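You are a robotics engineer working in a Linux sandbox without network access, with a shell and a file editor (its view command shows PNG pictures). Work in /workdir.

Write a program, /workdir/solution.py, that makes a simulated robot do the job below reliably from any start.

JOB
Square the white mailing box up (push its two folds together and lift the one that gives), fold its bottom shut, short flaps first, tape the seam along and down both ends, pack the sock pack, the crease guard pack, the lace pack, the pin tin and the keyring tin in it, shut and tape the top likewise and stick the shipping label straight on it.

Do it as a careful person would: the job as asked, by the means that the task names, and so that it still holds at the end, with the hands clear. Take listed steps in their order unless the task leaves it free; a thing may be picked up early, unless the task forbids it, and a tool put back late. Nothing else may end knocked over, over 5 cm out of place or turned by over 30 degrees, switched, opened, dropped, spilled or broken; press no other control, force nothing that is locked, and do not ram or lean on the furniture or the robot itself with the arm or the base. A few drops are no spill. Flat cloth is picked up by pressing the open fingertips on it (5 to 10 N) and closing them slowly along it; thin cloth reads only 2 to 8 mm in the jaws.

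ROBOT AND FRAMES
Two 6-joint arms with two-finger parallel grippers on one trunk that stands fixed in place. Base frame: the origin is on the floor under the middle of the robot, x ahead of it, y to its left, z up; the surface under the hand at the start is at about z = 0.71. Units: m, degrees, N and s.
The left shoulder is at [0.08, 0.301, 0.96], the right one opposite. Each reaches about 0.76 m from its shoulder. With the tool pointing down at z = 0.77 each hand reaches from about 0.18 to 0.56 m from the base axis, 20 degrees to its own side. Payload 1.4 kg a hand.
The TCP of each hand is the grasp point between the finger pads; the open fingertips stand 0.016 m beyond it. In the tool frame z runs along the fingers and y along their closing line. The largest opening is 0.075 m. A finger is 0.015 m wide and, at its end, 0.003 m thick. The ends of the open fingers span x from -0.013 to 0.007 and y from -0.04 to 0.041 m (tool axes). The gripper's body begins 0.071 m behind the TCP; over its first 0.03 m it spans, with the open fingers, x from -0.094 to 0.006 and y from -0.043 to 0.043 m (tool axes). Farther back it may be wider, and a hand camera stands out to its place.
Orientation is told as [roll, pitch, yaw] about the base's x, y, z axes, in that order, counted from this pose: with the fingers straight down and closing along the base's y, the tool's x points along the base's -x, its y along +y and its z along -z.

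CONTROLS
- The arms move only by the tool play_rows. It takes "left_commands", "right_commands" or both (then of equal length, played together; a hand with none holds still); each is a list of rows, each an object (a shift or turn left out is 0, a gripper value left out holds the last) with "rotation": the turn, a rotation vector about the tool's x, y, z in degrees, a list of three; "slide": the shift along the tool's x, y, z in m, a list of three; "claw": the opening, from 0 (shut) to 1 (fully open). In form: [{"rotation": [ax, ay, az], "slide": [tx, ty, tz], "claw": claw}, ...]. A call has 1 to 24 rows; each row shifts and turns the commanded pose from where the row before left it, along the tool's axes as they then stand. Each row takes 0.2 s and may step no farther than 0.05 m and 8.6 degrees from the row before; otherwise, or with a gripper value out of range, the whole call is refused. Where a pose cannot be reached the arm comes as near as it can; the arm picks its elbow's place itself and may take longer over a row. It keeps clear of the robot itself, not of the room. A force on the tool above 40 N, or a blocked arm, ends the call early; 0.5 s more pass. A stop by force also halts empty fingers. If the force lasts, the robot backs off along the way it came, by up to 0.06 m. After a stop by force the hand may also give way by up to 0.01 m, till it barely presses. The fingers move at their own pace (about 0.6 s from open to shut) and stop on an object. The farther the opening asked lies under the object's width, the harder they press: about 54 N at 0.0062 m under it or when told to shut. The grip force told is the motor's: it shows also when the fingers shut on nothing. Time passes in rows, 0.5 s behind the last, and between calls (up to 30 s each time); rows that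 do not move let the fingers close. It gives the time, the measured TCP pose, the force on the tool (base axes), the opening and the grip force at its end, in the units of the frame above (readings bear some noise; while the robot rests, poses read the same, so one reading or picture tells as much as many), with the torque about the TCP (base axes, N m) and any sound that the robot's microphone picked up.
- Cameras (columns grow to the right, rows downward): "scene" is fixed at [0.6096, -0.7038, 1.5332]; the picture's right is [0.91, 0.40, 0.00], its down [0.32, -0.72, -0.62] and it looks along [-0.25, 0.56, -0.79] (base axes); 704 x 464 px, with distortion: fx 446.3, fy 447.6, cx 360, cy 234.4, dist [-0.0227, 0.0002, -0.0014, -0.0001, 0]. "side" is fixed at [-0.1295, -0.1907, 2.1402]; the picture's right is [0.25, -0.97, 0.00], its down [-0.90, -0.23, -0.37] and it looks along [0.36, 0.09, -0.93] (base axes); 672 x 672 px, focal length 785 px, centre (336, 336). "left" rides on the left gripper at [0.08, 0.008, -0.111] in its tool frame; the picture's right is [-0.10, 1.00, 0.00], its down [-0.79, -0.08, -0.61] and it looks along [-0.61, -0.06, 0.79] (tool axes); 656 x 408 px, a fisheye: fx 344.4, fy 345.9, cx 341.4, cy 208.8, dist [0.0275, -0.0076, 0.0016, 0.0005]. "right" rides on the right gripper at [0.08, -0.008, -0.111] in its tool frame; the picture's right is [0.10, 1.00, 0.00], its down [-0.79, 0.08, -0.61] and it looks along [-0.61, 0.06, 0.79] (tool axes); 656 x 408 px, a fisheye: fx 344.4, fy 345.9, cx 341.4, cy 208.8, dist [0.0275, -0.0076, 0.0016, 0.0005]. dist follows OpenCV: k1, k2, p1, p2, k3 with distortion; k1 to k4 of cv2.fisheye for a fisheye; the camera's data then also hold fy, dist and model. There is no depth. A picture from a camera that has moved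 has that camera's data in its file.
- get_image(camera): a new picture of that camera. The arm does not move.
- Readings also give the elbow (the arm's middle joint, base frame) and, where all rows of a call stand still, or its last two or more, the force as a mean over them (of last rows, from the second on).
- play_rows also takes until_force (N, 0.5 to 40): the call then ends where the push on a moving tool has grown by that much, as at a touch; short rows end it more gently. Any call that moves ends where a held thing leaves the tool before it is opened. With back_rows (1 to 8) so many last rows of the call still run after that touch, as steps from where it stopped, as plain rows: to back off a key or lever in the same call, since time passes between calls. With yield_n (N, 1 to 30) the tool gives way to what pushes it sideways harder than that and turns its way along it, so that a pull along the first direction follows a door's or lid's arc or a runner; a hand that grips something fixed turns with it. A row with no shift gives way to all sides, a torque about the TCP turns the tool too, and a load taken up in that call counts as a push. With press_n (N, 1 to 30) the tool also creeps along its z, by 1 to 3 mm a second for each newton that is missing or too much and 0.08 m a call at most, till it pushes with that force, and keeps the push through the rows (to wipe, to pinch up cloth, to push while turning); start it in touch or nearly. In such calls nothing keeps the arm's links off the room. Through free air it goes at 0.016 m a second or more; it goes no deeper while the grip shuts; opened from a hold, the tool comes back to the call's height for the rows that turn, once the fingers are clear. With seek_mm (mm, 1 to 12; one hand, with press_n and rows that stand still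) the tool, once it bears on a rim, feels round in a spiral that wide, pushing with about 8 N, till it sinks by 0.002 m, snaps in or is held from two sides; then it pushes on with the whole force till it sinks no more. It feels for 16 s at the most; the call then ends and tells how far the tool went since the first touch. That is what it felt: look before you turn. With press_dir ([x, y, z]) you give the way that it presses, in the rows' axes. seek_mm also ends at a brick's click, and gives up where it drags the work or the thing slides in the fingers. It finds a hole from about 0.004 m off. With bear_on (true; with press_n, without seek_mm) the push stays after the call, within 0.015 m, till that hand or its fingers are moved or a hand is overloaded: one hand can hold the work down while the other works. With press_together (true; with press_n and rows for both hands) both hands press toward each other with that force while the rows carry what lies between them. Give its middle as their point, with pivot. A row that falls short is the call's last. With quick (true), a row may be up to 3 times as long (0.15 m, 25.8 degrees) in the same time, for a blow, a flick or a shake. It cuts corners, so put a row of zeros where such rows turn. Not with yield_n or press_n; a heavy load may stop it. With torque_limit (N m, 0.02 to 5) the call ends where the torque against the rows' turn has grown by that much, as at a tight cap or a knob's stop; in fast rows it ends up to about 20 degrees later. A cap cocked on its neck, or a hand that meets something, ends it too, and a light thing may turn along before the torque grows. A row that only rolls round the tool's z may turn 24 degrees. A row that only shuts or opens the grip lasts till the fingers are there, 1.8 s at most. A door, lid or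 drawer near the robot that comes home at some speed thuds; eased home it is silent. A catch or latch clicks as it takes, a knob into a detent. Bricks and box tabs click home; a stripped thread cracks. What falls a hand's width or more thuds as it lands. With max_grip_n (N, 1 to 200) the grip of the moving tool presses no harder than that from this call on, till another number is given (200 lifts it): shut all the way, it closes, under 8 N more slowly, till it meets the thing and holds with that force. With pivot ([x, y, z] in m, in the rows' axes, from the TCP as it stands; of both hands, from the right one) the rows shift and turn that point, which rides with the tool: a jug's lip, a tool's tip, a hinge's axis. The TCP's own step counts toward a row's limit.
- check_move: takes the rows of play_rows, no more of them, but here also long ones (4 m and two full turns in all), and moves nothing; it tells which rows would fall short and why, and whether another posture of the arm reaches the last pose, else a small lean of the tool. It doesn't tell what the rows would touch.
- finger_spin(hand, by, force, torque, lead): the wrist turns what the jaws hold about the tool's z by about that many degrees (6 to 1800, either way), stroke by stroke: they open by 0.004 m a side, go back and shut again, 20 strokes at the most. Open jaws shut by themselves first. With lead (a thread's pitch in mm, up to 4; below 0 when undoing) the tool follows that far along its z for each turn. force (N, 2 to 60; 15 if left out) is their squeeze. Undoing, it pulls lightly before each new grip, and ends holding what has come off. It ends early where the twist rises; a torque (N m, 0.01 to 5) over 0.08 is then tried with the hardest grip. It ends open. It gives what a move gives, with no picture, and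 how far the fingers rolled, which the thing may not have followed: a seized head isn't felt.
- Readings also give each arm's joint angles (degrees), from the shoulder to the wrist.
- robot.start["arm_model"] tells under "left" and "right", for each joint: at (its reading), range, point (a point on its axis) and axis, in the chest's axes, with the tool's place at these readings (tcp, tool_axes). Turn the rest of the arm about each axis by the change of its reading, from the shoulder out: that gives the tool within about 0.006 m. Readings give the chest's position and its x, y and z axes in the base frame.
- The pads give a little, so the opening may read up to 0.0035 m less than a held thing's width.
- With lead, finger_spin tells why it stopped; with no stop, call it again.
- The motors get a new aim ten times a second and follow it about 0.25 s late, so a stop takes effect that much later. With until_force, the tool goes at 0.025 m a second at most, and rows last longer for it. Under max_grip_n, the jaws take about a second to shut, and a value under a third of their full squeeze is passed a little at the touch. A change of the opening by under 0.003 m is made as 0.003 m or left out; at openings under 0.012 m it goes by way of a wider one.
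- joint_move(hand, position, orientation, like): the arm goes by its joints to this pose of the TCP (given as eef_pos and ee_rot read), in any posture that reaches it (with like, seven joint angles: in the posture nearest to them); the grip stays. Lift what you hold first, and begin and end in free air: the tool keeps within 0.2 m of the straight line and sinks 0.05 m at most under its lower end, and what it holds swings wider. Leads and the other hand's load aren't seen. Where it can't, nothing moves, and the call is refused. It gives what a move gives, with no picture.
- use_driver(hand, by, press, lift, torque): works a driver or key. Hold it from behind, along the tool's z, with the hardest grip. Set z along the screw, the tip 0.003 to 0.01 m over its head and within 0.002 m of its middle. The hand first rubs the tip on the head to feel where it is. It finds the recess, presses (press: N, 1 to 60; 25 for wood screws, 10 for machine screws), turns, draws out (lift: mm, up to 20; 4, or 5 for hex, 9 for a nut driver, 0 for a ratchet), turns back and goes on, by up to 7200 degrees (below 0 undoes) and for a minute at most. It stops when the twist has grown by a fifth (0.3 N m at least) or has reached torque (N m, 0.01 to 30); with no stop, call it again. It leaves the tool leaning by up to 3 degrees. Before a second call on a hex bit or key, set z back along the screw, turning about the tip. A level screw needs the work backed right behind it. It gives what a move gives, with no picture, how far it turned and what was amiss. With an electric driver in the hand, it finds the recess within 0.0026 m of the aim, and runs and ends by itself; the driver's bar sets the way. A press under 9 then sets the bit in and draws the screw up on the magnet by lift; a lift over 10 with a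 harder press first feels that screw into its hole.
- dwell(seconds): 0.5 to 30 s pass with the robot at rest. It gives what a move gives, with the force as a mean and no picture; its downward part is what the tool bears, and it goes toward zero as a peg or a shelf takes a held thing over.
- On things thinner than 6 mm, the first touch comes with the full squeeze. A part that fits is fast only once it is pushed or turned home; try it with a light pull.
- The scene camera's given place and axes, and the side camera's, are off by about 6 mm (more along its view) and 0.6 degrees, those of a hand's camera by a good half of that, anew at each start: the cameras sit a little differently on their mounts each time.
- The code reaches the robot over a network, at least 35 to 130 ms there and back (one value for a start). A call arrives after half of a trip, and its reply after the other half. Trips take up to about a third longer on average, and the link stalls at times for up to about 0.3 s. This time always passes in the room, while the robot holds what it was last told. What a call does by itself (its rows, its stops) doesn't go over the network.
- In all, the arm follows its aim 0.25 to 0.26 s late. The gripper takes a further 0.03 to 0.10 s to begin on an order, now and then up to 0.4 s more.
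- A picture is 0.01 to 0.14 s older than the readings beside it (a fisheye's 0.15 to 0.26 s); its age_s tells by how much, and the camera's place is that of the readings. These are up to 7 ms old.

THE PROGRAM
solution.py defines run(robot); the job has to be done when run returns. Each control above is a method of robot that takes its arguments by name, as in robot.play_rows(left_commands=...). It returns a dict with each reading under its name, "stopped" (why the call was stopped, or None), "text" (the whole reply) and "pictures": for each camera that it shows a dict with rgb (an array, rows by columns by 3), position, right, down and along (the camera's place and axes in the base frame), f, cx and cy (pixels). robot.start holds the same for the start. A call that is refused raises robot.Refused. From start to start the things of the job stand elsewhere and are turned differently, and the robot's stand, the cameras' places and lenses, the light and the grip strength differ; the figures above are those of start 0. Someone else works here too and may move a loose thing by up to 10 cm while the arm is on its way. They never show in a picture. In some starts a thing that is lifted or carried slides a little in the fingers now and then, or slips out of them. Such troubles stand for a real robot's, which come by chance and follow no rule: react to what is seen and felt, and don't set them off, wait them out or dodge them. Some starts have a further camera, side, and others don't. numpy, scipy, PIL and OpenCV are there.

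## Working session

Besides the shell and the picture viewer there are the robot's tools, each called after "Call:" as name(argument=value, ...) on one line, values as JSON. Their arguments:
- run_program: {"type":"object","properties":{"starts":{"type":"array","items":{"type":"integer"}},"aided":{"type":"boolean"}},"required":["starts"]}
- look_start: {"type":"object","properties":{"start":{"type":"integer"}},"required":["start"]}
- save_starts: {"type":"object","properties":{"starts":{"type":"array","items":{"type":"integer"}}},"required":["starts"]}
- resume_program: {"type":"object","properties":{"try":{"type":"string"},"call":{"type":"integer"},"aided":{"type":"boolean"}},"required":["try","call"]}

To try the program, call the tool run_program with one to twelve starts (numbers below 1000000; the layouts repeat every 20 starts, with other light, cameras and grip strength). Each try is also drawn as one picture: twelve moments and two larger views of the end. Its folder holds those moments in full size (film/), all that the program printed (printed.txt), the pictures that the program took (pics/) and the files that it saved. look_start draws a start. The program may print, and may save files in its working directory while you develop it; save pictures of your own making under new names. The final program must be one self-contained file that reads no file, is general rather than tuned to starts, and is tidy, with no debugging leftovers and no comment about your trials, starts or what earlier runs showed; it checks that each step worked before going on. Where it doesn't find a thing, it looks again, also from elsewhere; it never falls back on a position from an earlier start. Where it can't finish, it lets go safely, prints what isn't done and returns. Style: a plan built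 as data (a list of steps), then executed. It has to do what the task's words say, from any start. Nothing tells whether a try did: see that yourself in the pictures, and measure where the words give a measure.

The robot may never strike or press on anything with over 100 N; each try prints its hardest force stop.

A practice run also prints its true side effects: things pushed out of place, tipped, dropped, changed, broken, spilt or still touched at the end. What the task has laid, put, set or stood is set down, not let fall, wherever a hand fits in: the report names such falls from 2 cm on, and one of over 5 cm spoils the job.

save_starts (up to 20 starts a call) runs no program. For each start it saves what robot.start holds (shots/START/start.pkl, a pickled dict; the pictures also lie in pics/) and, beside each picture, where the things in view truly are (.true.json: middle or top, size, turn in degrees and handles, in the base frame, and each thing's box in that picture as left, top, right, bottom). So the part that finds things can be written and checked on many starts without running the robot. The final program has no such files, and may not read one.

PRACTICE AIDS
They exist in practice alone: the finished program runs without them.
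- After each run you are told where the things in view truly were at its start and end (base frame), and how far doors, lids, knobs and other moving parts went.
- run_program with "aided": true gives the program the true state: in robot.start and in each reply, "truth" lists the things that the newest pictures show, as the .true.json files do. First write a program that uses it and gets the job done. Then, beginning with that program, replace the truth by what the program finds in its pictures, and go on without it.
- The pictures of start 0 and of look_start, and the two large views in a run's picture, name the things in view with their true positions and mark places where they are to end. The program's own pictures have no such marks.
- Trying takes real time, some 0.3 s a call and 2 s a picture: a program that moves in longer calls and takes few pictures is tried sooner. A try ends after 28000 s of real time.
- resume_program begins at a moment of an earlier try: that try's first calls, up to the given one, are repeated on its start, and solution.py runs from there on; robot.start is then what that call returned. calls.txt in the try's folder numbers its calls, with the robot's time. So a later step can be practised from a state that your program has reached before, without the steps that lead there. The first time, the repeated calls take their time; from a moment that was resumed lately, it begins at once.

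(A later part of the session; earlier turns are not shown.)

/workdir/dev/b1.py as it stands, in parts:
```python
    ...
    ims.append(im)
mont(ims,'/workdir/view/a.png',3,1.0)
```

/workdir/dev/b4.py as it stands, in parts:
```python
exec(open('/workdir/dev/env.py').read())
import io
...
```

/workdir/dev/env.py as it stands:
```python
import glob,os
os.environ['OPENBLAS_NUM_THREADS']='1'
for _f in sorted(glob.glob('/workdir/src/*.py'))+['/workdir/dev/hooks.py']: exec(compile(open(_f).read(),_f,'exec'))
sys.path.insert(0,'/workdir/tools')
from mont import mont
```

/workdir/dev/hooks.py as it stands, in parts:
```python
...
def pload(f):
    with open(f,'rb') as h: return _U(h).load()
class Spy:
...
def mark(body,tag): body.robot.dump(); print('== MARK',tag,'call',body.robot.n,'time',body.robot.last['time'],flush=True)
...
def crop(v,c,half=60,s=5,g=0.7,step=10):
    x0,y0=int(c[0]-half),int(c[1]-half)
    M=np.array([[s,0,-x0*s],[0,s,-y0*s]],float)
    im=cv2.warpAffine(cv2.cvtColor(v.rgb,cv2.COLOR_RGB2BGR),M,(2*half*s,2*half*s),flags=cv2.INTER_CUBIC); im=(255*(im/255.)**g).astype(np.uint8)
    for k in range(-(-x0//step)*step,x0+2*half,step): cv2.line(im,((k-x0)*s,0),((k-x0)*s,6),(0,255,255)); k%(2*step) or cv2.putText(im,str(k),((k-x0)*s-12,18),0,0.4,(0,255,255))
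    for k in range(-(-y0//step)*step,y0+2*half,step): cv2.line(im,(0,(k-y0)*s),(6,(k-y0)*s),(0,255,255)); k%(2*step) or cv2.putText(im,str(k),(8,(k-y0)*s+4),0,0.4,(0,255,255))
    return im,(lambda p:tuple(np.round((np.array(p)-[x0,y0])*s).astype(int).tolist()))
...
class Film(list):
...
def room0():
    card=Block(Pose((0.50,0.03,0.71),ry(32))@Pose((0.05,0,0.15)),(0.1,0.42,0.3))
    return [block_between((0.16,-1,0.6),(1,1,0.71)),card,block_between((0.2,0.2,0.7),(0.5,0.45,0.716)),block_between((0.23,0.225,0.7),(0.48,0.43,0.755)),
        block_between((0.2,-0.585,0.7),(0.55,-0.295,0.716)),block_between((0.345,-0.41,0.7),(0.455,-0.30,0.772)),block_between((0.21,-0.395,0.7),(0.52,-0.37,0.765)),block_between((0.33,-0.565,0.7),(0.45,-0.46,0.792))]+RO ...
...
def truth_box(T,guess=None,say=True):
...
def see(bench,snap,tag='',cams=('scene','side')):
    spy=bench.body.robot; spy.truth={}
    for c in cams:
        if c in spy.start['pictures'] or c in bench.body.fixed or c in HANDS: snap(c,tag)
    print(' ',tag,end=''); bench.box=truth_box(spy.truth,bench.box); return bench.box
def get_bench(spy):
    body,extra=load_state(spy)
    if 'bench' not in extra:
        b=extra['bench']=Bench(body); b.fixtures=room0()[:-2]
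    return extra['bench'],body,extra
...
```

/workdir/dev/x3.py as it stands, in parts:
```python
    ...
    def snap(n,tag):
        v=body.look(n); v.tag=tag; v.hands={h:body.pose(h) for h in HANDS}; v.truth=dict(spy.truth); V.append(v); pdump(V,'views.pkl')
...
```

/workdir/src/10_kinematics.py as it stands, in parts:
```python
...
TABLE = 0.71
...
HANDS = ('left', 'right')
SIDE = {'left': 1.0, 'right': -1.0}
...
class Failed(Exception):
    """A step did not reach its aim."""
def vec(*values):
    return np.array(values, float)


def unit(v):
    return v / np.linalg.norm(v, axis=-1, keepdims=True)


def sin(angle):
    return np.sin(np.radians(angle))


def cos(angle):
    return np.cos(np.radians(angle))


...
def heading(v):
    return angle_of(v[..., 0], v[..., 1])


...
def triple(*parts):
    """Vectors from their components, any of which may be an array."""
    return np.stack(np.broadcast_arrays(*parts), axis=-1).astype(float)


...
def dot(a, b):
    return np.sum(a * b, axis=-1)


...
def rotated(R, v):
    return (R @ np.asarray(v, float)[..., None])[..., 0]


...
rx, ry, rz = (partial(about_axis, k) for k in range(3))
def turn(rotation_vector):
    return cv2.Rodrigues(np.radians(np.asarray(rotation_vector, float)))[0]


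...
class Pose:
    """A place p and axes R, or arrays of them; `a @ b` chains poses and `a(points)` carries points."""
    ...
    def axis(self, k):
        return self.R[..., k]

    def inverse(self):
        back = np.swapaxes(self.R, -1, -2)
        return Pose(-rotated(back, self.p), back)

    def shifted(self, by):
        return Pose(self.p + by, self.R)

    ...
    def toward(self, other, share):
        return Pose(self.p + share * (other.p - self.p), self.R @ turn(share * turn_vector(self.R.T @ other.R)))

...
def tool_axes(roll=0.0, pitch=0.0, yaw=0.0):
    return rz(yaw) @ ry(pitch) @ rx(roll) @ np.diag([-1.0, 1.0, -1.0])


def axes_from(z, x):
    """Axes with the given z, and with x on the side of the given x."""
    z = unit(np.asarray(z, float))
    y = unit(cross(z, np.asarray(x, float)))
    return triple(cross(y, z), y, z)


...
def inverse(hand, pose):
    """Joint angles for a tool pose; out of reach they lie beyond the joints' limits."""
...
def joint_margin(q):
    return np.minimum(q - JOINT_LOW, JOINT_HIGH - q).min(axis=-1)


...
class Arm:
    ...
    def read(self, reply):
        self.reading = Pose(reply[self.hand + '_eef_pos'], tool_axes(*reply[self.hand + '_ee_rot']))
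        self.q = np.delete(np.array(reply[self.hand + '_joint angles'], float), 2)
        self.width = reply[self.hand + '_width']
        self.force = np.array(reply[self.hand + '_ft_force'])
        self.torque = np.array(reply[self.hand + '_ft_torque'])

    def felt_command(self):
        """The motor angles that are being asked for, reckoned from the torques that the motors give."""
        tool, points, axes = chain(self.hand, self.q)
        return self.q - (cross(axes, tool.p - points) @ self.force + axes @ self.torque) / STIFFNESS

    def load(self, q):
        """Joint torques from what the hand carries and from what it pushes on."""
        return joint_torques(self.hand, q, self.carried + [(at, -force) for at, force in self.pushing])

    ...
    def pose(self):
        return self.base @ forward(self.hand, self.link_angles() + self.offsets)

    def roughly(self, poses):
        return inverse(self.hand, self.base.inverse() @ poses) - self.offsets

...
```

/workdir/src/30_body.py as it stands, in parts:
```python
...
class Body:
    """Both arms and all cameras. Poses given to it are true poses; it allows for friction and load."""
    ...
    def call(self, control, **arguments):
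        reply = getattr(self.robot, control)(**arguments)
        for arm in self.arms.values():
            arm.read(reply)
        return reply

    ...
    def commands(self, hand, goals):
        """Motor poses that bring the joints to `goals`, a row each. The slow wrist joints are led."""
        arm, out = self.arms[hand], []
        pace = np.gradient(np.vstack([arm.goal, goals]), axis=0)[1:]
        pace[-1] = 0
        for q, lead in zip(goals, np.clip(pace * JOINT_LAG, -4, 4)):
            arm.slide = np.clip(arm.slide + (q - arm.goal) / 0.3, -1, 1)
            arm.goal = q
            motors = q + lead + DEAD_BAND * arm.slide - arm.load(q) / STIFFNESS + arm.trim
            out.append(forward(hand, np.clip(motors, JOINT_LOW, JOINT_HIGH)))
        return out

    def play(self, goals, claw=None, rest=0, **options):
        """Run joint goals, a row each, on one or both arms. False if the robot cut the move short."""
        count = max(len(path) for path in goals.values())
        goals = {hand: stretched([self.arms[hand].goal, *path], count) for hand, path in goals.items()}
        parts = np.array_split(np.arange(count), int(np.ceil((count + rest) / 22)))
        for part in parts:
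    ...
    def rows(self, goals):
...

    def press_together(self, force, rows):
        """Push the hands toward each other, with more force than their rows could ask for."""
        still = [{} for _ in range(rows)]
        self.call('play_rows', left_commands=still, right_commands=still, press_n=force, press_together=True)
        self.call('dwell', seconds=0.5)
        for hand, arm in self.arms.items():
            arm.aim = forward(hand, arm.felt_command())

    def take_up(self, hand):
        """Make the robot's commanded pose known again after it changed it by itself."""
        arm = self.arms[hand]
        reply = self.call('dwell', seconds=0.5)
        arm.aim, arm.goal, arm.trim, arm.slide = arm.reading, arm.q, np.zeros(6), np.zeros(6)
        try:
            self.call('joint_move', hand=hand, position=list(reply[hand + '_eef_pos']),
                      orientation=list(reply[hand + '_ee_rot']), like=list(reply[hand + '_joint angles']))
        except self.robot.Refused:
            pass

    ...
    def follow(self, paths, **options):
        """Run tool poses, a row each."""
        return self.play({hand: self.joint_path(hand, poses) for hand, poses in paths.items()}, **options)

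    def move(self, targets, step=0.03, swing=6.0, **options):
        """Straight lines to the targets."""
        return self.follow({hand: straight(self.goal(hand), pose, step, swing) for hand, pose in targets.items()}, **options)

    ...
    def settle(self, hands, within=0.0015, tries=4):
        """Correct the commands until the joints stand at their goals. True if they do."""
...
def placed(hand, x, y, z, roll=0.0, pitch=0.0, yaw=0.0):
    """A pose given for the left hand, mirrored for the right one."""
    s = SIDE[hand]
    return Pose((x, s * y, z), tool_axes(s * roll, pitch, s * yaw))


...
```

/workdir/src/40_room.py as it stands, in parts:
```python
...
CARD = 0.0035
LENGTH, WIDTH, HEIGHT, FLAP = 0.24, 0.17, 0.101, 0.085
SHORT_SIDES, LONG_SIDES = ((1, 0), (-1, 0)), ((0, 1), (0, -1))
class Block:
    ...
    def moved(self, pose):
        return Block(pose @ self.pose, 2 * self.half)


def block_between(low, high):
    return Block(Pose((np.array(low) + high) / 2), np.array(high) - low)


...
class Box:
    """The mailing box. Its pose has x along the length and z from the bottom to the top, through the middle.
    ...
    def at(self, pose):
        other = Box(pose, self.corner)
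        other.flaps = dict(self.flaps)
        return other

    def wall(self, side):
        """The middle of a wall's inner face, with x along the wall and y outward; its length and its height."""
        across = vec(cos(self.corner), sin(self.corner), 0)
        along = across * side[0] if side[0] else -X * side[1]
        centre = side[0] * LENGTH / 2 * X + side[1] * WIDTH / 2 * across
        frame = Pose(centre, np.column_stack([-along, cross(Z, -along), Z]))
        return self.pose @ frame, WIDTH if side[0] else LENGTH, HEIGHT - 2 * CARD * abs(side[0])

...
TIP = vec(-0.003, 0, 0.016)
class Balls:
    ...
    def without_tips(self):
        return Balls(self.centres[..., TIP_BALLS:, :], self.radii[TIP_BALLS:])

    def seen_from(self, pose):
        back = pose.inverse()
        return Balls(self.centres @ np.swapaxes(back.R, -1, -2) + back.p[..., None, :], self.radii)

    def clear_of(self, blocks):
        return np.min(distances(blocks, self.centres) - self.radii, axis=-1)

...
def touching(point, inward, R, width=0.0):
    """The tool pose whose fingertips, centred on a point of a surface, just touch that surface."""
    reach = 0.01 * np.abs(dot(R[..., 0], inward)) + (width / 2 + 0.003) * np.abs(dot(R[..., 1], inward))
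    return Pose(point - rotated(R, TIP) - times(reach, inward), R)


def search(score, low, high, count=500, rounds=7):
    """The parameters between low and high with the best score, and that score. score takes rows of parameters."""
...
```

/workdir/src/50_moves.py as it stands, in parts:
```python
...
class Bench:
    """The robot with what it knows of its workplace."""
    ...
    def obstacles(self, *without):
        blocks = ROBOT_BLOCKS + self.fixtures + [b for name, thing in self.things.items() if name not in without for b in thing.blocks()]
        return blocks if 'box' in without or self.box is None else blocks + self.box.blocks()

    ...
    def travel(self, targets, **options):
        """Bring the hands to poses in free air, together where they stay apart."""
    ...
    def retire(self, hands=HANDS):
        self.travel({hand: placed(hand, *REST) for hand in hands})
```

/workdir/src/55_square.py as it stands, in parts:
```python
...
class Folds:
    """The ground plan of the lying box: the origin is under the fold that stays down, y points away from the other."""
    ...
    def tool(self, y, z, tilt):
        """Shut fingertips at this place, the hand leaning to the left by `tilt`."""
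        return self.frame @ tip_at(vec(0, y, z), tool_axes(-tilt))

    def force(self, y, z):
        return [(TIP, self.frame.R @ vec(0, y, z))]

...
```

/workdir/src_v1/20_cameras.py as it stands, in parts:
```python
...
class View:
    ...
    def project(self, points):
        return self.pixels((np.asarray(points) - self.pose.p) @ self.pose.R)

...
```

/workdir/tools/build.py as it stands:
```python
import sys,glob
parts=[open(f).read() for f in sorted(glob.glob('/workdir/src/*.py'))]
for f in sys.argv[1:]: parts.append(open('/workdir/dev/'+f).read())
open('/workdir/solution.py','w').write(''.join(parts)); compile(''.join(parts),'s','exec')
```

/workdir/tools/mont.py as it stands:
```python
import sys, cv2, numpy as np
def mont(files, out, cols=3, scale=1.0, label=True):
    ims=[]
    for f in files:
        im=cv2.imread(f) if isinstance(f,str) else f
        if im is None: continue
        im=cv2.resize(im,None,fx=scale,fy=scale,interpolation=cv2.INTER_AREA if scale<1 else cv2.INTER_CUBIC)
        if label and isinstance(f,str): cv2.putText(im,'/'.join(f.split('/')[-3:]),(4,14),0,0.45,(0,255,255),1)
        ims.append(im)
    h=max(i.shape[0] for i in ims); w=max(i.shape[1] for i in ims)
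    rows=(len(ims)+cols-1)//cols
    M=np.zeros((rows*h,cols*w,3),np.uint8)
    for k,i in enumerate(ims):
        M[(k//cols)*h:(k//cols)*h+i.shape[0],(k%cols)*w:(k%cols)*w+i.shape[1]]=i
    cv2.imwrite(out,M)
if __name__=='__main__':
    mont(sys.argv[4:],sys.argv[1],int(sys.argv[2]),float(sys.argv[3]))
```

```bash
cd /workdir
cat > dev/x13.py <<'EOF'
def run(robot):
    spy=Spy(robot); bench,body,extra=get_bench(spy); snap=Film(body); L,R=body.arms['left'],body.arms['right']
    def th():
        r=body.call('dwell',seconds=0.5); T=spy.truth
        return T['box right wall']['now'] if 'box right wall' in T else 180-T['box back wall']['now']
    span=0.418
    def trial(tl,zl,tr,zr,lift,tr2=None,pics=False,dx=0):
        spy.truth={}; snap('scene'); box=truth_box(spy.truth,say=False); bench.box=box; f=Folds(box); f.frame=f.frame@Pose((dx,0,0))
        hover=lambda g,a,b:{'left':f.tool(0.003+g,a,tl),'right':f.tool(0.003-span-g,b,-tr)}
        body.move(hover(0.01,0.06,0.06),claw=0); body.move(hover(0.008,0.02,0.02)); body.move(hover(0.008,zl+0.002,zr),step=0.005); body.settle(HANDS,0.0008)
        body.move(hover(0,zl,zr),step=0.004,rest=1)
        def sq(lift,F,t):
            near=vec(0.003,zl); far=vec(0.003-np.sqrt(span**2-lift**2),zr+lift); way=unit(near-far)
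            L.pushing,R.pushing=f.force(-F*way[0],-0.5),f.force(*F*way)
            body.move({'left':f.tool(*near,tl),'right':f.tool(*far,-t)},step=0.008,swing=3,rest=2)
        sq(0,6,tr)
        if pics: snap('left'); snap('right')
        t2=tr if tr2 is None else tr2
        sq(lift,6,tr); sq(lift,6,t2); out=[]
        for F in (12,15,18,21):
            sq(lift,F,t2); a=th(); out.append('%d:%.0f(%.0f)'%(F,a,(L.force[1]-R.force[1])/2))
            if a>4: break
        if pics: snap('left'); snap('right')
        if a<=4:
          for F in (24,28):
            body.press_together(F,8); a=th(); out.append('p%d:%.0f(%.0f)'%(F,a,(L.force[1]-R.force[1])/2))
            if a>4: break
        print((tl,zl,tr,zr,lift,tr2),*out,'tips',*[(f.frame.inverse()(body.pose(h)(TIP))*1000).round(0) for h in HANDS],flush=True)
        sq(lift,5,t2); sq(0,4,tr); L.pushing=R.pushing=[]; body.move(hover(0.012,0.006,0.01),step=0.005); body.move(hover(0.01,0.06,0.06))
        for h in HANDS: body.take_up(h)
        if a>2.5:
            P=f.tool(-0.17,0.013,0); body.move({'left':P.shifted(0.05*Z)}); L.pushing=f.force(0,-5); body.move({'left':P},rest=2); L.pushing=[]; body.move({'left':P.shifted(0.05*Z)})
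    bench.travel({'left':placed('left',0.33,0.17,0.82),'right':placed('right',0.33,0.26,0.82)},claw=0)
    trial(25,0.002,0,0.002,0.03,pics=True)
    trial(35,0.002,0,0.002,0.03)
    trial(35,0.002,0,0.009,0.05,30,pics=True,dx=-0.02)
    trial(25,0.004,0,0.009,0.05,30,dx=-0.02)
    trial(45,0.002,0,0.008,0.05,40,dx=-0.02)
EOF
python3 tools/build.py hooks.py x13.py
```

```text
(no output)
```

Call:
resume_program(try="031_start40", call=34, aided=true)

```text
start 40: the program ran to its end; ended at 289 s after 170 calls; force stops 1, the hardest at 40 N; side effects: prize board was pushed out of place; picture: runs/037_start40/film.png
truly, at the start (base frame, m): white mailing box middle [0.335, 0.035, 0.712], turned -90.0 degrees; sock pack middle [0.445, 0.37, 0.735], turned -90.0 degrees; white mailing box inside top [0.29, 0.035, 0.798], turned -90.0 degrees; crease guard pack middle [0.35, 0.375, 0.733], turned -90.0 degrees; lace pack middle [0.26, 0.38, 0.729], turned -90.0 degrees; pin tin middle [0.405, 0.25, 0.729], turned -90.0 degrees; keyring tin middle [0.29, 0.255, 0.727], turned -90.0 degrees; shipping label middle [0.37, -0.512, 0.791], turned -90.0 degrees; white mailing box front bottom flap middle [0.241, 0.035, 0.712], turned to 0.0 degrees (shut 90.0, open 0.0); white mailing box left bottom flap middle [0.245, 0.07, 0.719], turned to 0.0 degrees (shut 90.0, open 0.0); white mailing box left wall middle [0.335, 0.07, 0.719], turned to 2.0 degrees (shut 90.0, open 0.0); white mailing box back bottom flap middle [0.241, -0.135, 0.722], turned to 0.0 degrees (shut 90.0, open 0.0); white mailing box back wall middle [0.335, -0.135, 0.722], turned to 178.0 degrees (shut 90.0, open 0.0); white mailing box right bottom flap middle [0.245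, -0.17, 0.715], turned to -0.0 degrees (shut 90.0, open 0.0); white mailing box right wall middle [0.335, -0.17, 0.715], turned to 2.0 degrees (shut 90.0, open 0.0); white mailing box front top flap middle [0.429, 0.035, 0.712], turned to 0.0 degrees (shut 90.0, open 0.0)
truly, at the end (base frame, m): white mailing box middle [0.321, 0.101, 0.712], turned -88.0 degrees; sock pack middle [0.446, 0.437, 0.735], turned -91.0 degrees; white mailing box inside top [0.277, 0.1, 0.798], turned -88.0 degrees; crease guard pack middle [0.351, 0.441, 0.733], turned -91.0 degrees; lace pack middle [0.26, 0.449, 0.729], turned -92.0 degrees; pin tin middle [0.406, 0.319, 0.729], turned -88.0 degrees; keyring tin middle [0.29, 0.327, 0.727], turned -87.0 degrees; shipping label middle [0.37, -0.512, 0.791], turned -90.0 degrees; white mailing box left wall middle [0.32, 0.136, 0.719], turned to 2.0 degrees (shut 90.0, open 0.0); white mailing box front bottom flap middle [0.227, 0.098, 0.712], turned to 0.1 degrees (shut 90.0, open 0.0); white mailing box right wall middle [0.327, -0.104, 0.715], turned to 2.0 degrees (shut 90.0, open 0.0); white mailing box left bottom flap middle [0.23, 0.134, 0.719], turned to 0.1 degrees (shut 90.0, open 0.0); white mailing box back wall middle [0.326, -0.069, 0.722], turned to 178.0 degrees (shut 90.0, open 0.0); white mailing box right bottom flap middle [0.237, -0.106, 0.715], turned to 0.0 degrees (shut 90.0, open 0.0); white mailing box front top flap middle [0.415, 0.104, 0.712], turned to 0.2 degrees (shut 90.0, open 0.0); white mailing box left top flap middle [0.41, 0.139, 0.719], turned to 0.1 degrees (shut 90.0, open 0.0)
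truly, parts that move: white mailing box front bottom flap turns from 90 (shut) to 0 (open) degrees: 0 at the start, 0 to 0.1 on the way, 0.1 at the end; white mailing box left bottom flap turns from 90 (shut) to 0 (open) degrees: 0 at the start, 0 to 0.1 on the way, 0.1 at the end; white mailing box left wall turns from 90 (shut) to 0 (open) degrees: 2 at the start, 2 to 20.8 on the way, 2 at the end; white mailing box back bottom flap turns from 90 (shut) to 0 (open) degrees: 0 at the start, 0 to 0.3 on the way, 0.3 at the end; white mailing box back wall turns from 90 (shut) to 0 (open) degrees: 178 at the start, 159.2 to 178 on the way, 178 at the end; white mailing box right bottom flap turns from 90 (shut) to 0 (open) degrees: -0 at the start, -0 to -0 on the way, 0 at the end; white mailing box right wall turns from 90 (shut) to 0 (open) degrees: 2 at the start, 2 to 20.8 on the way, 2 at the end; white mailing box front top flap turns from 90 (shut) to 0 (open) degrees: 0 at the start, 0 to 0.2 on the way, 0.2 at the end
== RESUMED 34
(25, 0.002, 0, 0.002, 0.03, None) 12:2(1) 15:2(1) 18:2(1) 21:2(1) p24:2(1) p28:2(2) tips [  10. -166.   56.] [  10. -224.   56.]
(35, 0.002, 0, 0.002, 0.03, None) 12:2(14) 15:2(16) 18:2(19) 21:2(21) p24:2(26) p28:2(9) tips [ -7. -85.  36.] [  -5. -353.   34.]
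(35, 0.002, 0, 0.009, 0.05, 30) 12:2(0) 15:2(0) 18:2(1) 21:2(0) p24:2(2) p28:2(1) tips [ -24. -155.   47.] [ -18. -261.   77.]
(25, 0.004, 0, 0.009, 0.05, 30) 12:2(10) 15:20(12) tips [-4.  0.  3.] [  -1. -406.   59.]
(45, 0.002, 0, 0.008, 0.05, 40) 12:21(8) tips [-3. -3.  2.] [  -0. -405.   61.]
  !! 201 286.1 play_rows {'stopped in row 4 (left hand)': 'the force on the tool passed its limit at 40 N (the readings are from after the stop); the commanded pose is now the measured one'} stopped in row 4 (left hand): the force on the tool passed its limit at 40 N (the readings are from after the stop); the commanded pose is now the measured one
```

```bash
cd /workdir; cat > /tmp/q.py <<'EOF'
exec(open('/workdir/dev/env.py').read())
V=pload('/workdir/runs/037_start40/views.pkl'); ims=[]
for i,v in enumerate(V):
    if v.name in HANDS:
        c=v.project(v.hands[v.name](TIP)); im,f=crop(v,c,40,4,g=0.6); cv2.circle(im,f(c),3,(0,0,255)); cv2.putText(im,'%d %s'%(i,v.name),(100,40),0,0.6,(0,255,255),2); ims.append(im)
mont(ims,'/workdir/view/a.png',4,1)
EOF
python3 /tmp/q.py
```

```text
(no output)
```

View /workdir/view/a.png

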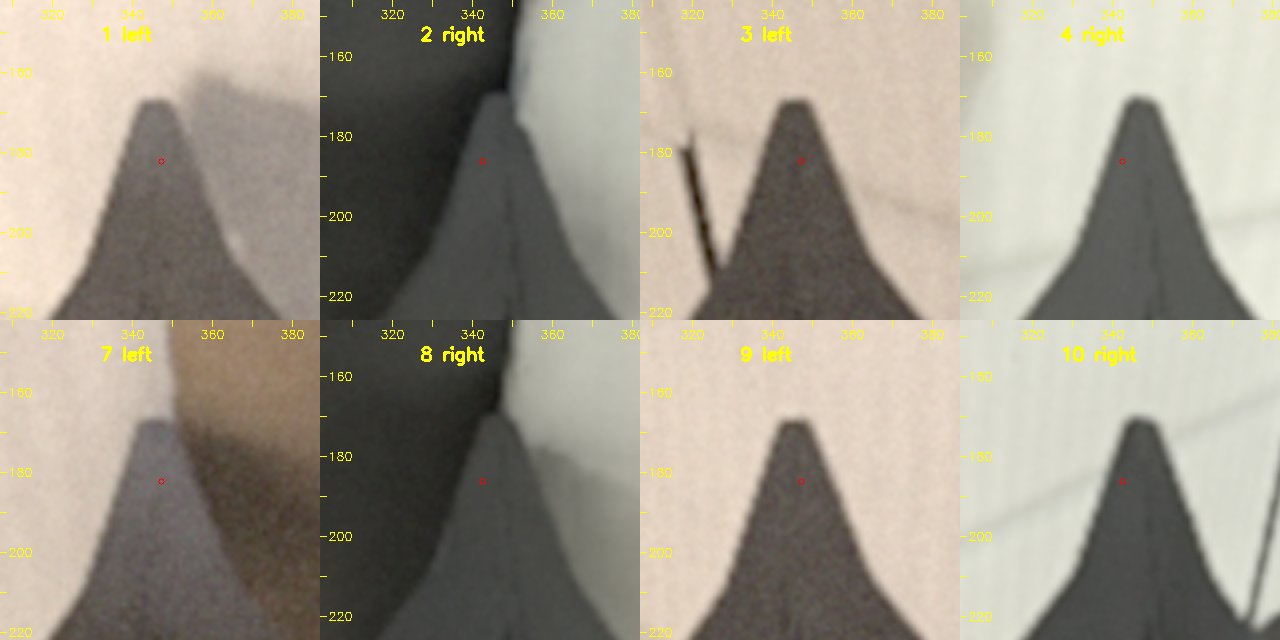

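```bash
cd /workdir
cat > /tmp/q.py <<'EOF'
exec(open('/workdir/dev/env.py').read())
ims=[]
for r in ('037_start40','032_start20'):
  V=pload('/workdir/runs/%s/views.pkl'%r); done=set()
  for i,v in list(enumerate(V))[::-1]:
    if v.name in HANDS and v.name not in done:
        done.add(v.name); w=0 if '40' in r else 0.025
        for s in ((1,) if w==0 else (-1,1)):
            c=v.project(v.hands[v.name](vec(-0.003,s*w,0.016))); im,f=crop(v,c,25,6,g=0.6)
            for x in (-0.013,0.007):
                for y in ((-0.003,0.003) if w==0 else (s*w,s*(w+0.003))): cv2.circle(im,f(v.project(v.hands[v.name](vec(x,y,0.016)))),2,(0,0,255))
            cv2.putText(im,'%s %s'%(r[-2:],v.name),(100,280),0,0.6,(0,255,255),2); ims.append(im)
mont(ims,'/workdir/view/a.png',3,1)
EOF
python3 /tmp/q.py
```

```text
(no output)
```

View /workdir/view/a.png

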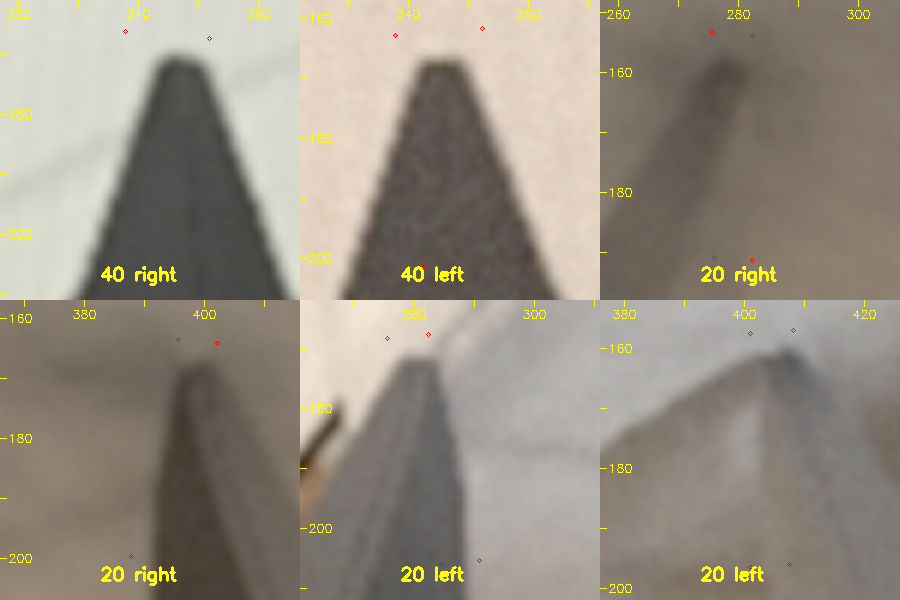

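```bash
cd /workdir; cat > src/55_square.py <<'EOF'


# ---------------------------------------------------------------- squaring the flat box up

def tip_at(point, R):
    return Pose(point - rotated(R, TIP), R)


class Folds:
    """The ground plan of the lying box: the origin is under the fold that stays down, y points away from the other."""

    def __init__(self, box):
        along = unit(box.pose.axis(0) * (1, 1, 0))
        corner = box.wall((0, -1))[0].p + LENGTH / 2 * along
        self.frame = Pose((*corner[:2], TABLE), rz(heading(along) - 90))

    def slide(self, by):
        self.frame = self.frame @ Pose(by * Y)

    def tool(self, y, z, tilt):
        """Shut fingers whose inner edge is at this place, the hand leaning to the left by `tilt`."""
        R = tool_axes(-tilt)
        edge = -0.003 * R[:, 1] * (1 if y > -0.05 else -1)
        return self.frame @ tip_at(vec(0, y, z) - edge, R)

    def stop(self, tilt):
        """The left fingertips, standing on the table against the fold that stays down."""
        return self.tool(0, 0.006 * sin(tilt), tilt)

    def force(self, y, z):
        return [(TIP, self.frame.R @ vec(0, y, z))]

    @staticmethod
    def rising(angle):
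        """Where the fold that gives is, when its wall has come up by this angle."""
        return vec(-LENGTH - WIDTH * cos(angle), CARD + WIDTH * sin(angle))


def tip_gap(body):
    return np.linalg.norm(body.pose('left')(TIP) - body.pose('right')(TIP))


def squeeze_folds(body, folds, far, force, tilts, **options):
    way = unit(vec(0, CARD) - far)
    body.arms['left'].pushing, body.arms['right'].pushing = folds.force(-force * way[0], -3), folds.force(*force * way)
    body.must(body.move({'left': folds.stop(tilts[0]), 'right': folds.tool(*far, tilts[1])}, step=0.008, swing=3, **options))


def part_folds(bench, folds, height):
    """Push the folds together, lifting the one that gives, until the walls part. Gives their angle.

    The fingertips' edges must bear on the middle of the folds: on the outer corners they would hold the box shut."""
    body, span = bench.body, LENGTH + WIDTH
    folds.slide(0.006)
    beside = partial(folds.tool, -span - 0.014)
    bench.travel({'left': folds.stop(30).shifted(0.05 * Z), 'right': beside(0.05, 0)}, claw=0)
    body.move({'left': folds.stop(30).shifted(0.012 * Z), 'right': beside(0.012, 0)})
    body.settle(HANDS)
    for arm in body.arms.values():
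        arm.pushing = folds.force(0, -3)
    body.move({'left': folds.stop(30), 'right': beside(0, 0)}, step=0.005, rest=1)
    height += np.clip(body.pose('right')(TIP)[2] - TABLE, -0.003, 0.003)
    note('touch', body.pose('left')(TIP)[2] - TABLE - 0.0015, body.pose('right')(TIP)[2] - TABLE) #DEV
    body.arms['right'].pushing = []
    body.move({'right': beside(height, 0)}, step=0.005)
    body.settle(['right'], 0.0007)
    body.move({'right': folds.tool(-span, height, 0)}, step=0.004)
    squeeze_folds(body, folds, vec(-span, height), 5, (30, 0), rest=1)
    lifted = vec(-span * cos(7), height + span * sin(7))
    squeeze_folds(body, folds, lifted, 6, (30, 0))
    squeeze_folds(body, folds, lifted, 7, (30, -35), rest=1)
    flat = tip_gap(body)
    for force in (11, 14, 17, 20, 23):
        squeeze_folds(body, folds, lifted, force, (30, -35), rest=3)
        note('press', force, flat - tip_gap(body), body.arms['left'].force[1], body.arms['right'].force[1]) #DEV
        if body.arms['left'].force[1] - body.arms['right'].force[1] < 8:
            raise Failed('the fingertips slipped off the folds')
        if flat - tip_gap(body) > 0.004:
            return np.degrees(np.arccos(1 - span * (flat - tip_gap(body)) / (LENGTH * WIDTH)))
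    raise Failed('the folds did not give')


def raise_walls(body, folds, start, shift):
    """Carry the fold that gives along its arc to well past square, sliding the box along by `shift`."""
    angles = np.linspace(start, 108, 8)
    for before, angle in zip(angles, angles[1:]):
        folds.slide(shift * np.diff(np.clip((before, angle), start, 80))[0] / (80 - start))
        force = np.interp(angle, (20, 40, 60, 100), (10, 7, 5, 4))
        squeeze_folds(body, folds, folds.rising(angle), force, (np.interp(angle, (40, 100), (30, 52)), np.interp(angle, (20, 90), (-35, -22))))
    body.arms['right'].pushing = folds.force(2, -10)
    body.move({'right': folds.tool(*folds.rising(108), -22)}, rest=1)
    body.arms['left'].pushing = []
    body.move({'left': folds.tool(0.07, 0.06, 52)})
    body.move({'left': folds.tool(0.17, 0.15, 52)})


def bend_over(body, folds, start, seconds):
    """With the right fingertips on the risen fold, hold the walls far past square, so that the creases take a set."""
    arm = body.arms['right']
    arm.pushing = folds.force(1.5, -10)
    body.follow({'right': [folds.tool(*folds.rising(angle), -22) for angle in np.arange(start, 137, 3)]}, rest=1)
    note('bent', (folds.frame.inverse()(arm.pose(TIP))), arm.force) #DEV
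    body.call('dwell', seconds=seconds)
    folds.slide(np.clip(folds.frame.inverse()(arm.pose(TIP))[1] - folds.rising(135)[0] + 0.003, -0.03, 0.06))
    arm.pushing = []
    body.follow({'right': [folds.tool(*folds.rising(angle) + (0, 0.002), -22) for angle in np.arange(135, 89, -4)]})
    body.move({'right': folds.tool(*folds.rising(90) + (-0.03, 0.03), -22)})


def square_box(bench, height=0.0095):
    folds = Folds(bench.box)
    angle = part_folds(bench, folds, height)
    note('parted', angle, look=1) #DEV
    raise_walls(bench.body, folds, angle, -0.08)
    note('raised', look=1) #DEV
    bend_over(bench.body, folds, 108, 16)
EOF
cat > src/60_box.py <<'EOF'


# ---------------------------------------------------------------- turning the box over

CLAMP_FORCE = 9.0


def resting_height(R):
    """How high the middle of the box is when it rests with these axes: on a wall, on its top flaps or on its bottom."""
    if abs(R[2, 2]) < 0.7:
        return TABLE + WIDTH / 2 + CARD
    return TABLE + HEIGHT / 2 + (FLAP if R[2, 2] < 0 else CARD)


def grip_margin(hand, R, inward):
    """Above 0 where shut fingertips bear with their rubber; the inner finger's corner toward the camera is slippery."""
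    lean, tilt = dot(R[..., 0], inward), SIDE[hand] * dot(R[..., 1], inward)
    return np.min(np.broadcast_arrays(0.4 + 0.7 * np.maximum(tilt, 0) - lean, lean + 0.6, 0.6 - np.abs(tilt)), axis=0)


def clamp_path(bench, hand, poses, share, spot):
    """Tool poses that keep the fingertips on a spot of a short wall while the box passes through `poses`."""
    arm = bench.body.arms[hand]
    end = np.sign(poses[0].axis(0)[1]) * SIDE[hand]
    blocks, own = bench.obstacles('box'), bench.box.at(Pose()).blocks()

    def tools(rows, at=slice(None)):
        first, bulge, last = rows[:, 1:].reshape(-1, 3, 2).transpose(1, 2, 0)[..., None]
        lean, tilt = first + (last - first) * share[at] + 4 * bulge * share[at] * (1 - share[at])
        R = poses[at].R @ rx(rows[:, :1]) @ ry(lean - 90 * end) @ rx(tilt)
        return touching(poses[at](spot + end * (LENGTH / 2 + CARD) * X), -end * poses[at].axis(0), R)

    def score(rows, at=slice(None, None, 4)):
        tool = tools(rows, at)
        q = arm.roughly(tool)
        balls = bench.balls(hand, q, 0)
        margins = (joint_margin(q) / 15, balls.clear_of(blocks) / 0.02, balls.without_tips().seen_from(poses[at]).clear_of(own) / 0.012,
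                   grip_margin(hand, tool.R, -end * poses[at].axis(0)) / 0.2)
        return np.min(margins, axis=(0, 2)) - np.abs(np.diff(q, axis=1)).max(axis=(1, 2)) / 300

    span = vec(180, 40, 40, 20, 20, 40, 40)
    best, margin = search(score, -span, span, count=150)
    note('clamp', hand, best, margin) #DEV
    return tools(best[None])[0]


def roll_box(bench, centre, way=1):
    """Clamp the box between both hands, tip it over by a quarter turn, just above the table, and set it down at `centre`.

    The fingertips press beside the middle, toward the face that comes up, so that the box's weight helps to turn it."""
    body, start = bench.body, bench.box.pose
    along = start.axis(0) * np.sign(start.axis(0)[1])
    axes = turn(90 * way * along) @ start.R
    goal = Pose((*centre[:2], resting_height(axes)), axes)
    share = np.r_[0, np.linspace(0, 1, 43), 1]
    steps = [start.toward(goal, s) for s in share]
    points = bench.box.at(Pose()).points()
    heights = [TABLE - step(points)[:, 2].min() + step.p[2] + 0.006 for step in steps]
    poses = Pose([(*step.p[:2], z) for step, z in zip(steps, [start.p[2], *heights[1:-1], goal.p[2]])], np.array([step.R for step in steps]))
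    paths = {hand: clamp_path(bench, hand, poses, share, axes[2] * (0, 0.045, 0.028)) for hand in HANDS}
    inward = {hand: -SIDE[hand] * along for hand in HANDS}
    bench.travel({hand: paths[hand][0].shifted(-0.02 * inward[hand]) for hand in HANDS}, claw=0)
    body.settle(HANDS)
    body.move({hand: paths[hand][0] for hand in HANDS}, step=0.008)
    for hand, arm in body.arms.items():
        arm.pushing = [(TIP, CLAMP_FORCE * inward[hand] + 0.55 * Z)]
    body.move({hand: paths[hand][0] for hand in HANDS}, rest=2)
    for part in np.array_split(np.arange(1, len(share)), 4): #DEV
        body.follow({hand: [paths[hand][k] for k in part] for hand in HANDS}); note('rolled', look=1) #DEV
    for arm in body.arms.values():
        arm.pushing = []
    body.move({hand: paths[hand][-1].shifted(-0.002 * Z) for hand in HANDS}, rest=1)
    body.move({hand: paths[hand][-1].shifted(-0.025 * inward[hand]) for hand in HANDS}, step=0.006)
    bench.box.pose = goal
EOF
python3 - <<'EOF'
import re
p='/workdir/src/40_room.py'; s=open(p).read()
s=s.replace('''        return Block(pose @ self.pose, 2 * self.half)
''','''        return Block(pose @ self.pose, 2 * self.half)

    def points(self, spacing=0.03):
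        counts = 2 + (2 * self.half / spacing).astype(int)
        return self.pose(triple(*np.meshgrid(*map(np.linspace, -self.half, self.half, counts))).reshape(-1, 3))
''').replace('''        return out


ROBOT_BLOCKS = [block_between((-0.2, -0.38, 0.76), (0.165, 0.38, 0.87))''','''        return out

    def points(self):
        return np.vstack([block.points() for block in self.blocks()])


ROBOT_BLOCKS = [block_between((-0.2, -0.38, 0.76), (0.165, 0.38, 0.87))''')
open(p,'w').write(s)
p='/workdir/src/30_body.py'; s=open(p).read()
a=s.index('    def press_together'); b=s.index('    def take_up')
s=s[:a]+'''    def must(self, finished):
        if not finished:
            raise Failed(f'a move was cut short ({self.interrupted})')

'''+s[b:]
open(p,'w').write(s)
p='/workdir/src/10_kinematics.py'; s=open(p).read()
a=s.index('    def felt_command'); b=s.index('    def load(')
open(p,'w').write(s[:a]+s[b:])
p='/workdir/dev/hooks.py'; s=open(p).read()
s+='''DEV={}
def fmt(a):
    if isinstance(a,(float,np.floating)): return '%.4g'%a
    return str(a)
def note(*a,look=0,cams=('scene',)):
    if 'snap' not in DEV: return
    print(' ',*map(fmt,a),end='' if look else '\\n')
    if look:
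        spy=DEV['spy']; spy.truth={}
        for c in cams: DEV['snap'](c,str(a[0]))
        try: return truth_box(spy.truth)
        except Exception as e: print(' no box',e)
def setup(robot,new=False):
    spy=Spy(robot); box0=truth_box(spy.truth,say=False) if new else None
    bench,body,extra=(new_bench if new else get_bench)(spy)
    if new: bench.box=box0
    DEV.update(spy=spy,snap=Film(body),bench=bench); return spy,bench,body,DEV['snap']
def true_box(tag=''):
    b=DEV['bench']; return see(b,DEV['snap'],tag)
'''
open(p,'w').write(s)
EOF
cat > dev/x12.py <<'EOF'
def run(robot):
    spy,bench,body,snap=setup(robot,new=True); mark(body,'surveyed')
    try: square_box(bench)
    except Failed as e: print('FAILED',e); note('x',look=1,cams=('scene','left','right')); return
    body.call('dwell',seconds=1); true_box('free'); mark(body,'squared')
    roll_box(bench,(0.335,-0.03))
    bench.retire(); true_box('end'); mark(body,'end')
EOF
python3 tools/build.py hooks.py x12.py
cat > /tmp/q.py <<'EOF'
exec(open('/workdir/dev/env.py').read())
class B: pass
import pickle
st=pickle.load(open('/workdir/shots/0/start.pkl','rb'))
class Rb: start=st
body=Body(Rb); bench=Bench(body); bench.fixtures=room0()[:-2]
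DEV['snap']=1
for x,y in ((0.335,-0.03),(0.305,0.05)):
  for k,R0 in enumerate([axes_from(X,Y),turn(90*Y)@axes_from(X,Y),turn(180*Y)@axes_from(X,Y)]):
    bench.box=Box(Pose((x,y,resting_height(R0)),R0))
    if k:
        for sd in SHORT_SIDES+LONG_SIDES: bench.box.flaps[sd,-1]=90
    t=time.time()
    class Stop(Exception): pass
    def stop(*a,**k): raise Stop
    bench.travel=stop
    try: roll_box(bench,(x,y))
    except Stop: print(x,y,k,time.time()-t)
EOF
cat dev/env.py; python3 /tmp/q.py
```

```text
import glob,os
os.environ['OPENBLAS_NUM_THREADS']='1'
for _f in sorted(glob.glob('/workdir/src/*.py'))+['/workdir/dev/hooks.py']: exec(compile(open(_f).read(),_f,'exec'))
sys.path.insert(0,'/workdir/tools')
from mont import mont
  clamp left [138.472  21.33  -15.361   0.844  -3.202  -8.863 -20.504] 1.102
  clamp right [-50.822  19.795  21.128 -10.079   0.329  -3.814  20.631] 1.155
0.335 -0.03 0 0.618661642074585
  clamp left [-33.231  17.972  12.951   4.431  -4.493   7.824 -19.321] 1.277
  clamp right [179.705  21.037   0.319   2.562   0.713   9.408  20.438] 1.18
0.335 -0.03 1 0.6081740856170654
  clamp left [-64.477  28.136  -5.359 -15.042  -9.84    2.264 -21.054] 0.5831
  clamp right [91.463 20.105  5.234 11.237  3.538 -8.292 21.289] 1.099
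0.335 -0.03 2 0.6015975475311279
  clamp left [134.52   20.948 -20.317  -0.777  -2.631  -9.383 -16.991] 1.154
  clamp right [-86.802  20.961  -0.962  -3.622   1.592  19.596  21.087] 1.178
0.305 0.05 0 0.5949840545654297
  clamp left [144.451  -8.687 -22.883   0.972   9.853 -16.481  11.852] 1.032
  clamp right [150.206  19.041 -19.117   0.777   5.349  14.697  19.307] 1.313
0.305 0.05 1 0.5896944999694824
  clamp left [ 31.78  -14.836 -23.821   5.17   -0.8   -29.072  25.891] 0.5203
  clamp right [ 52.214  17.833 -20.968   3.157   1.138  15.243  20.751] 1.257
0.305 0.05 2 0.6084480285644531
```

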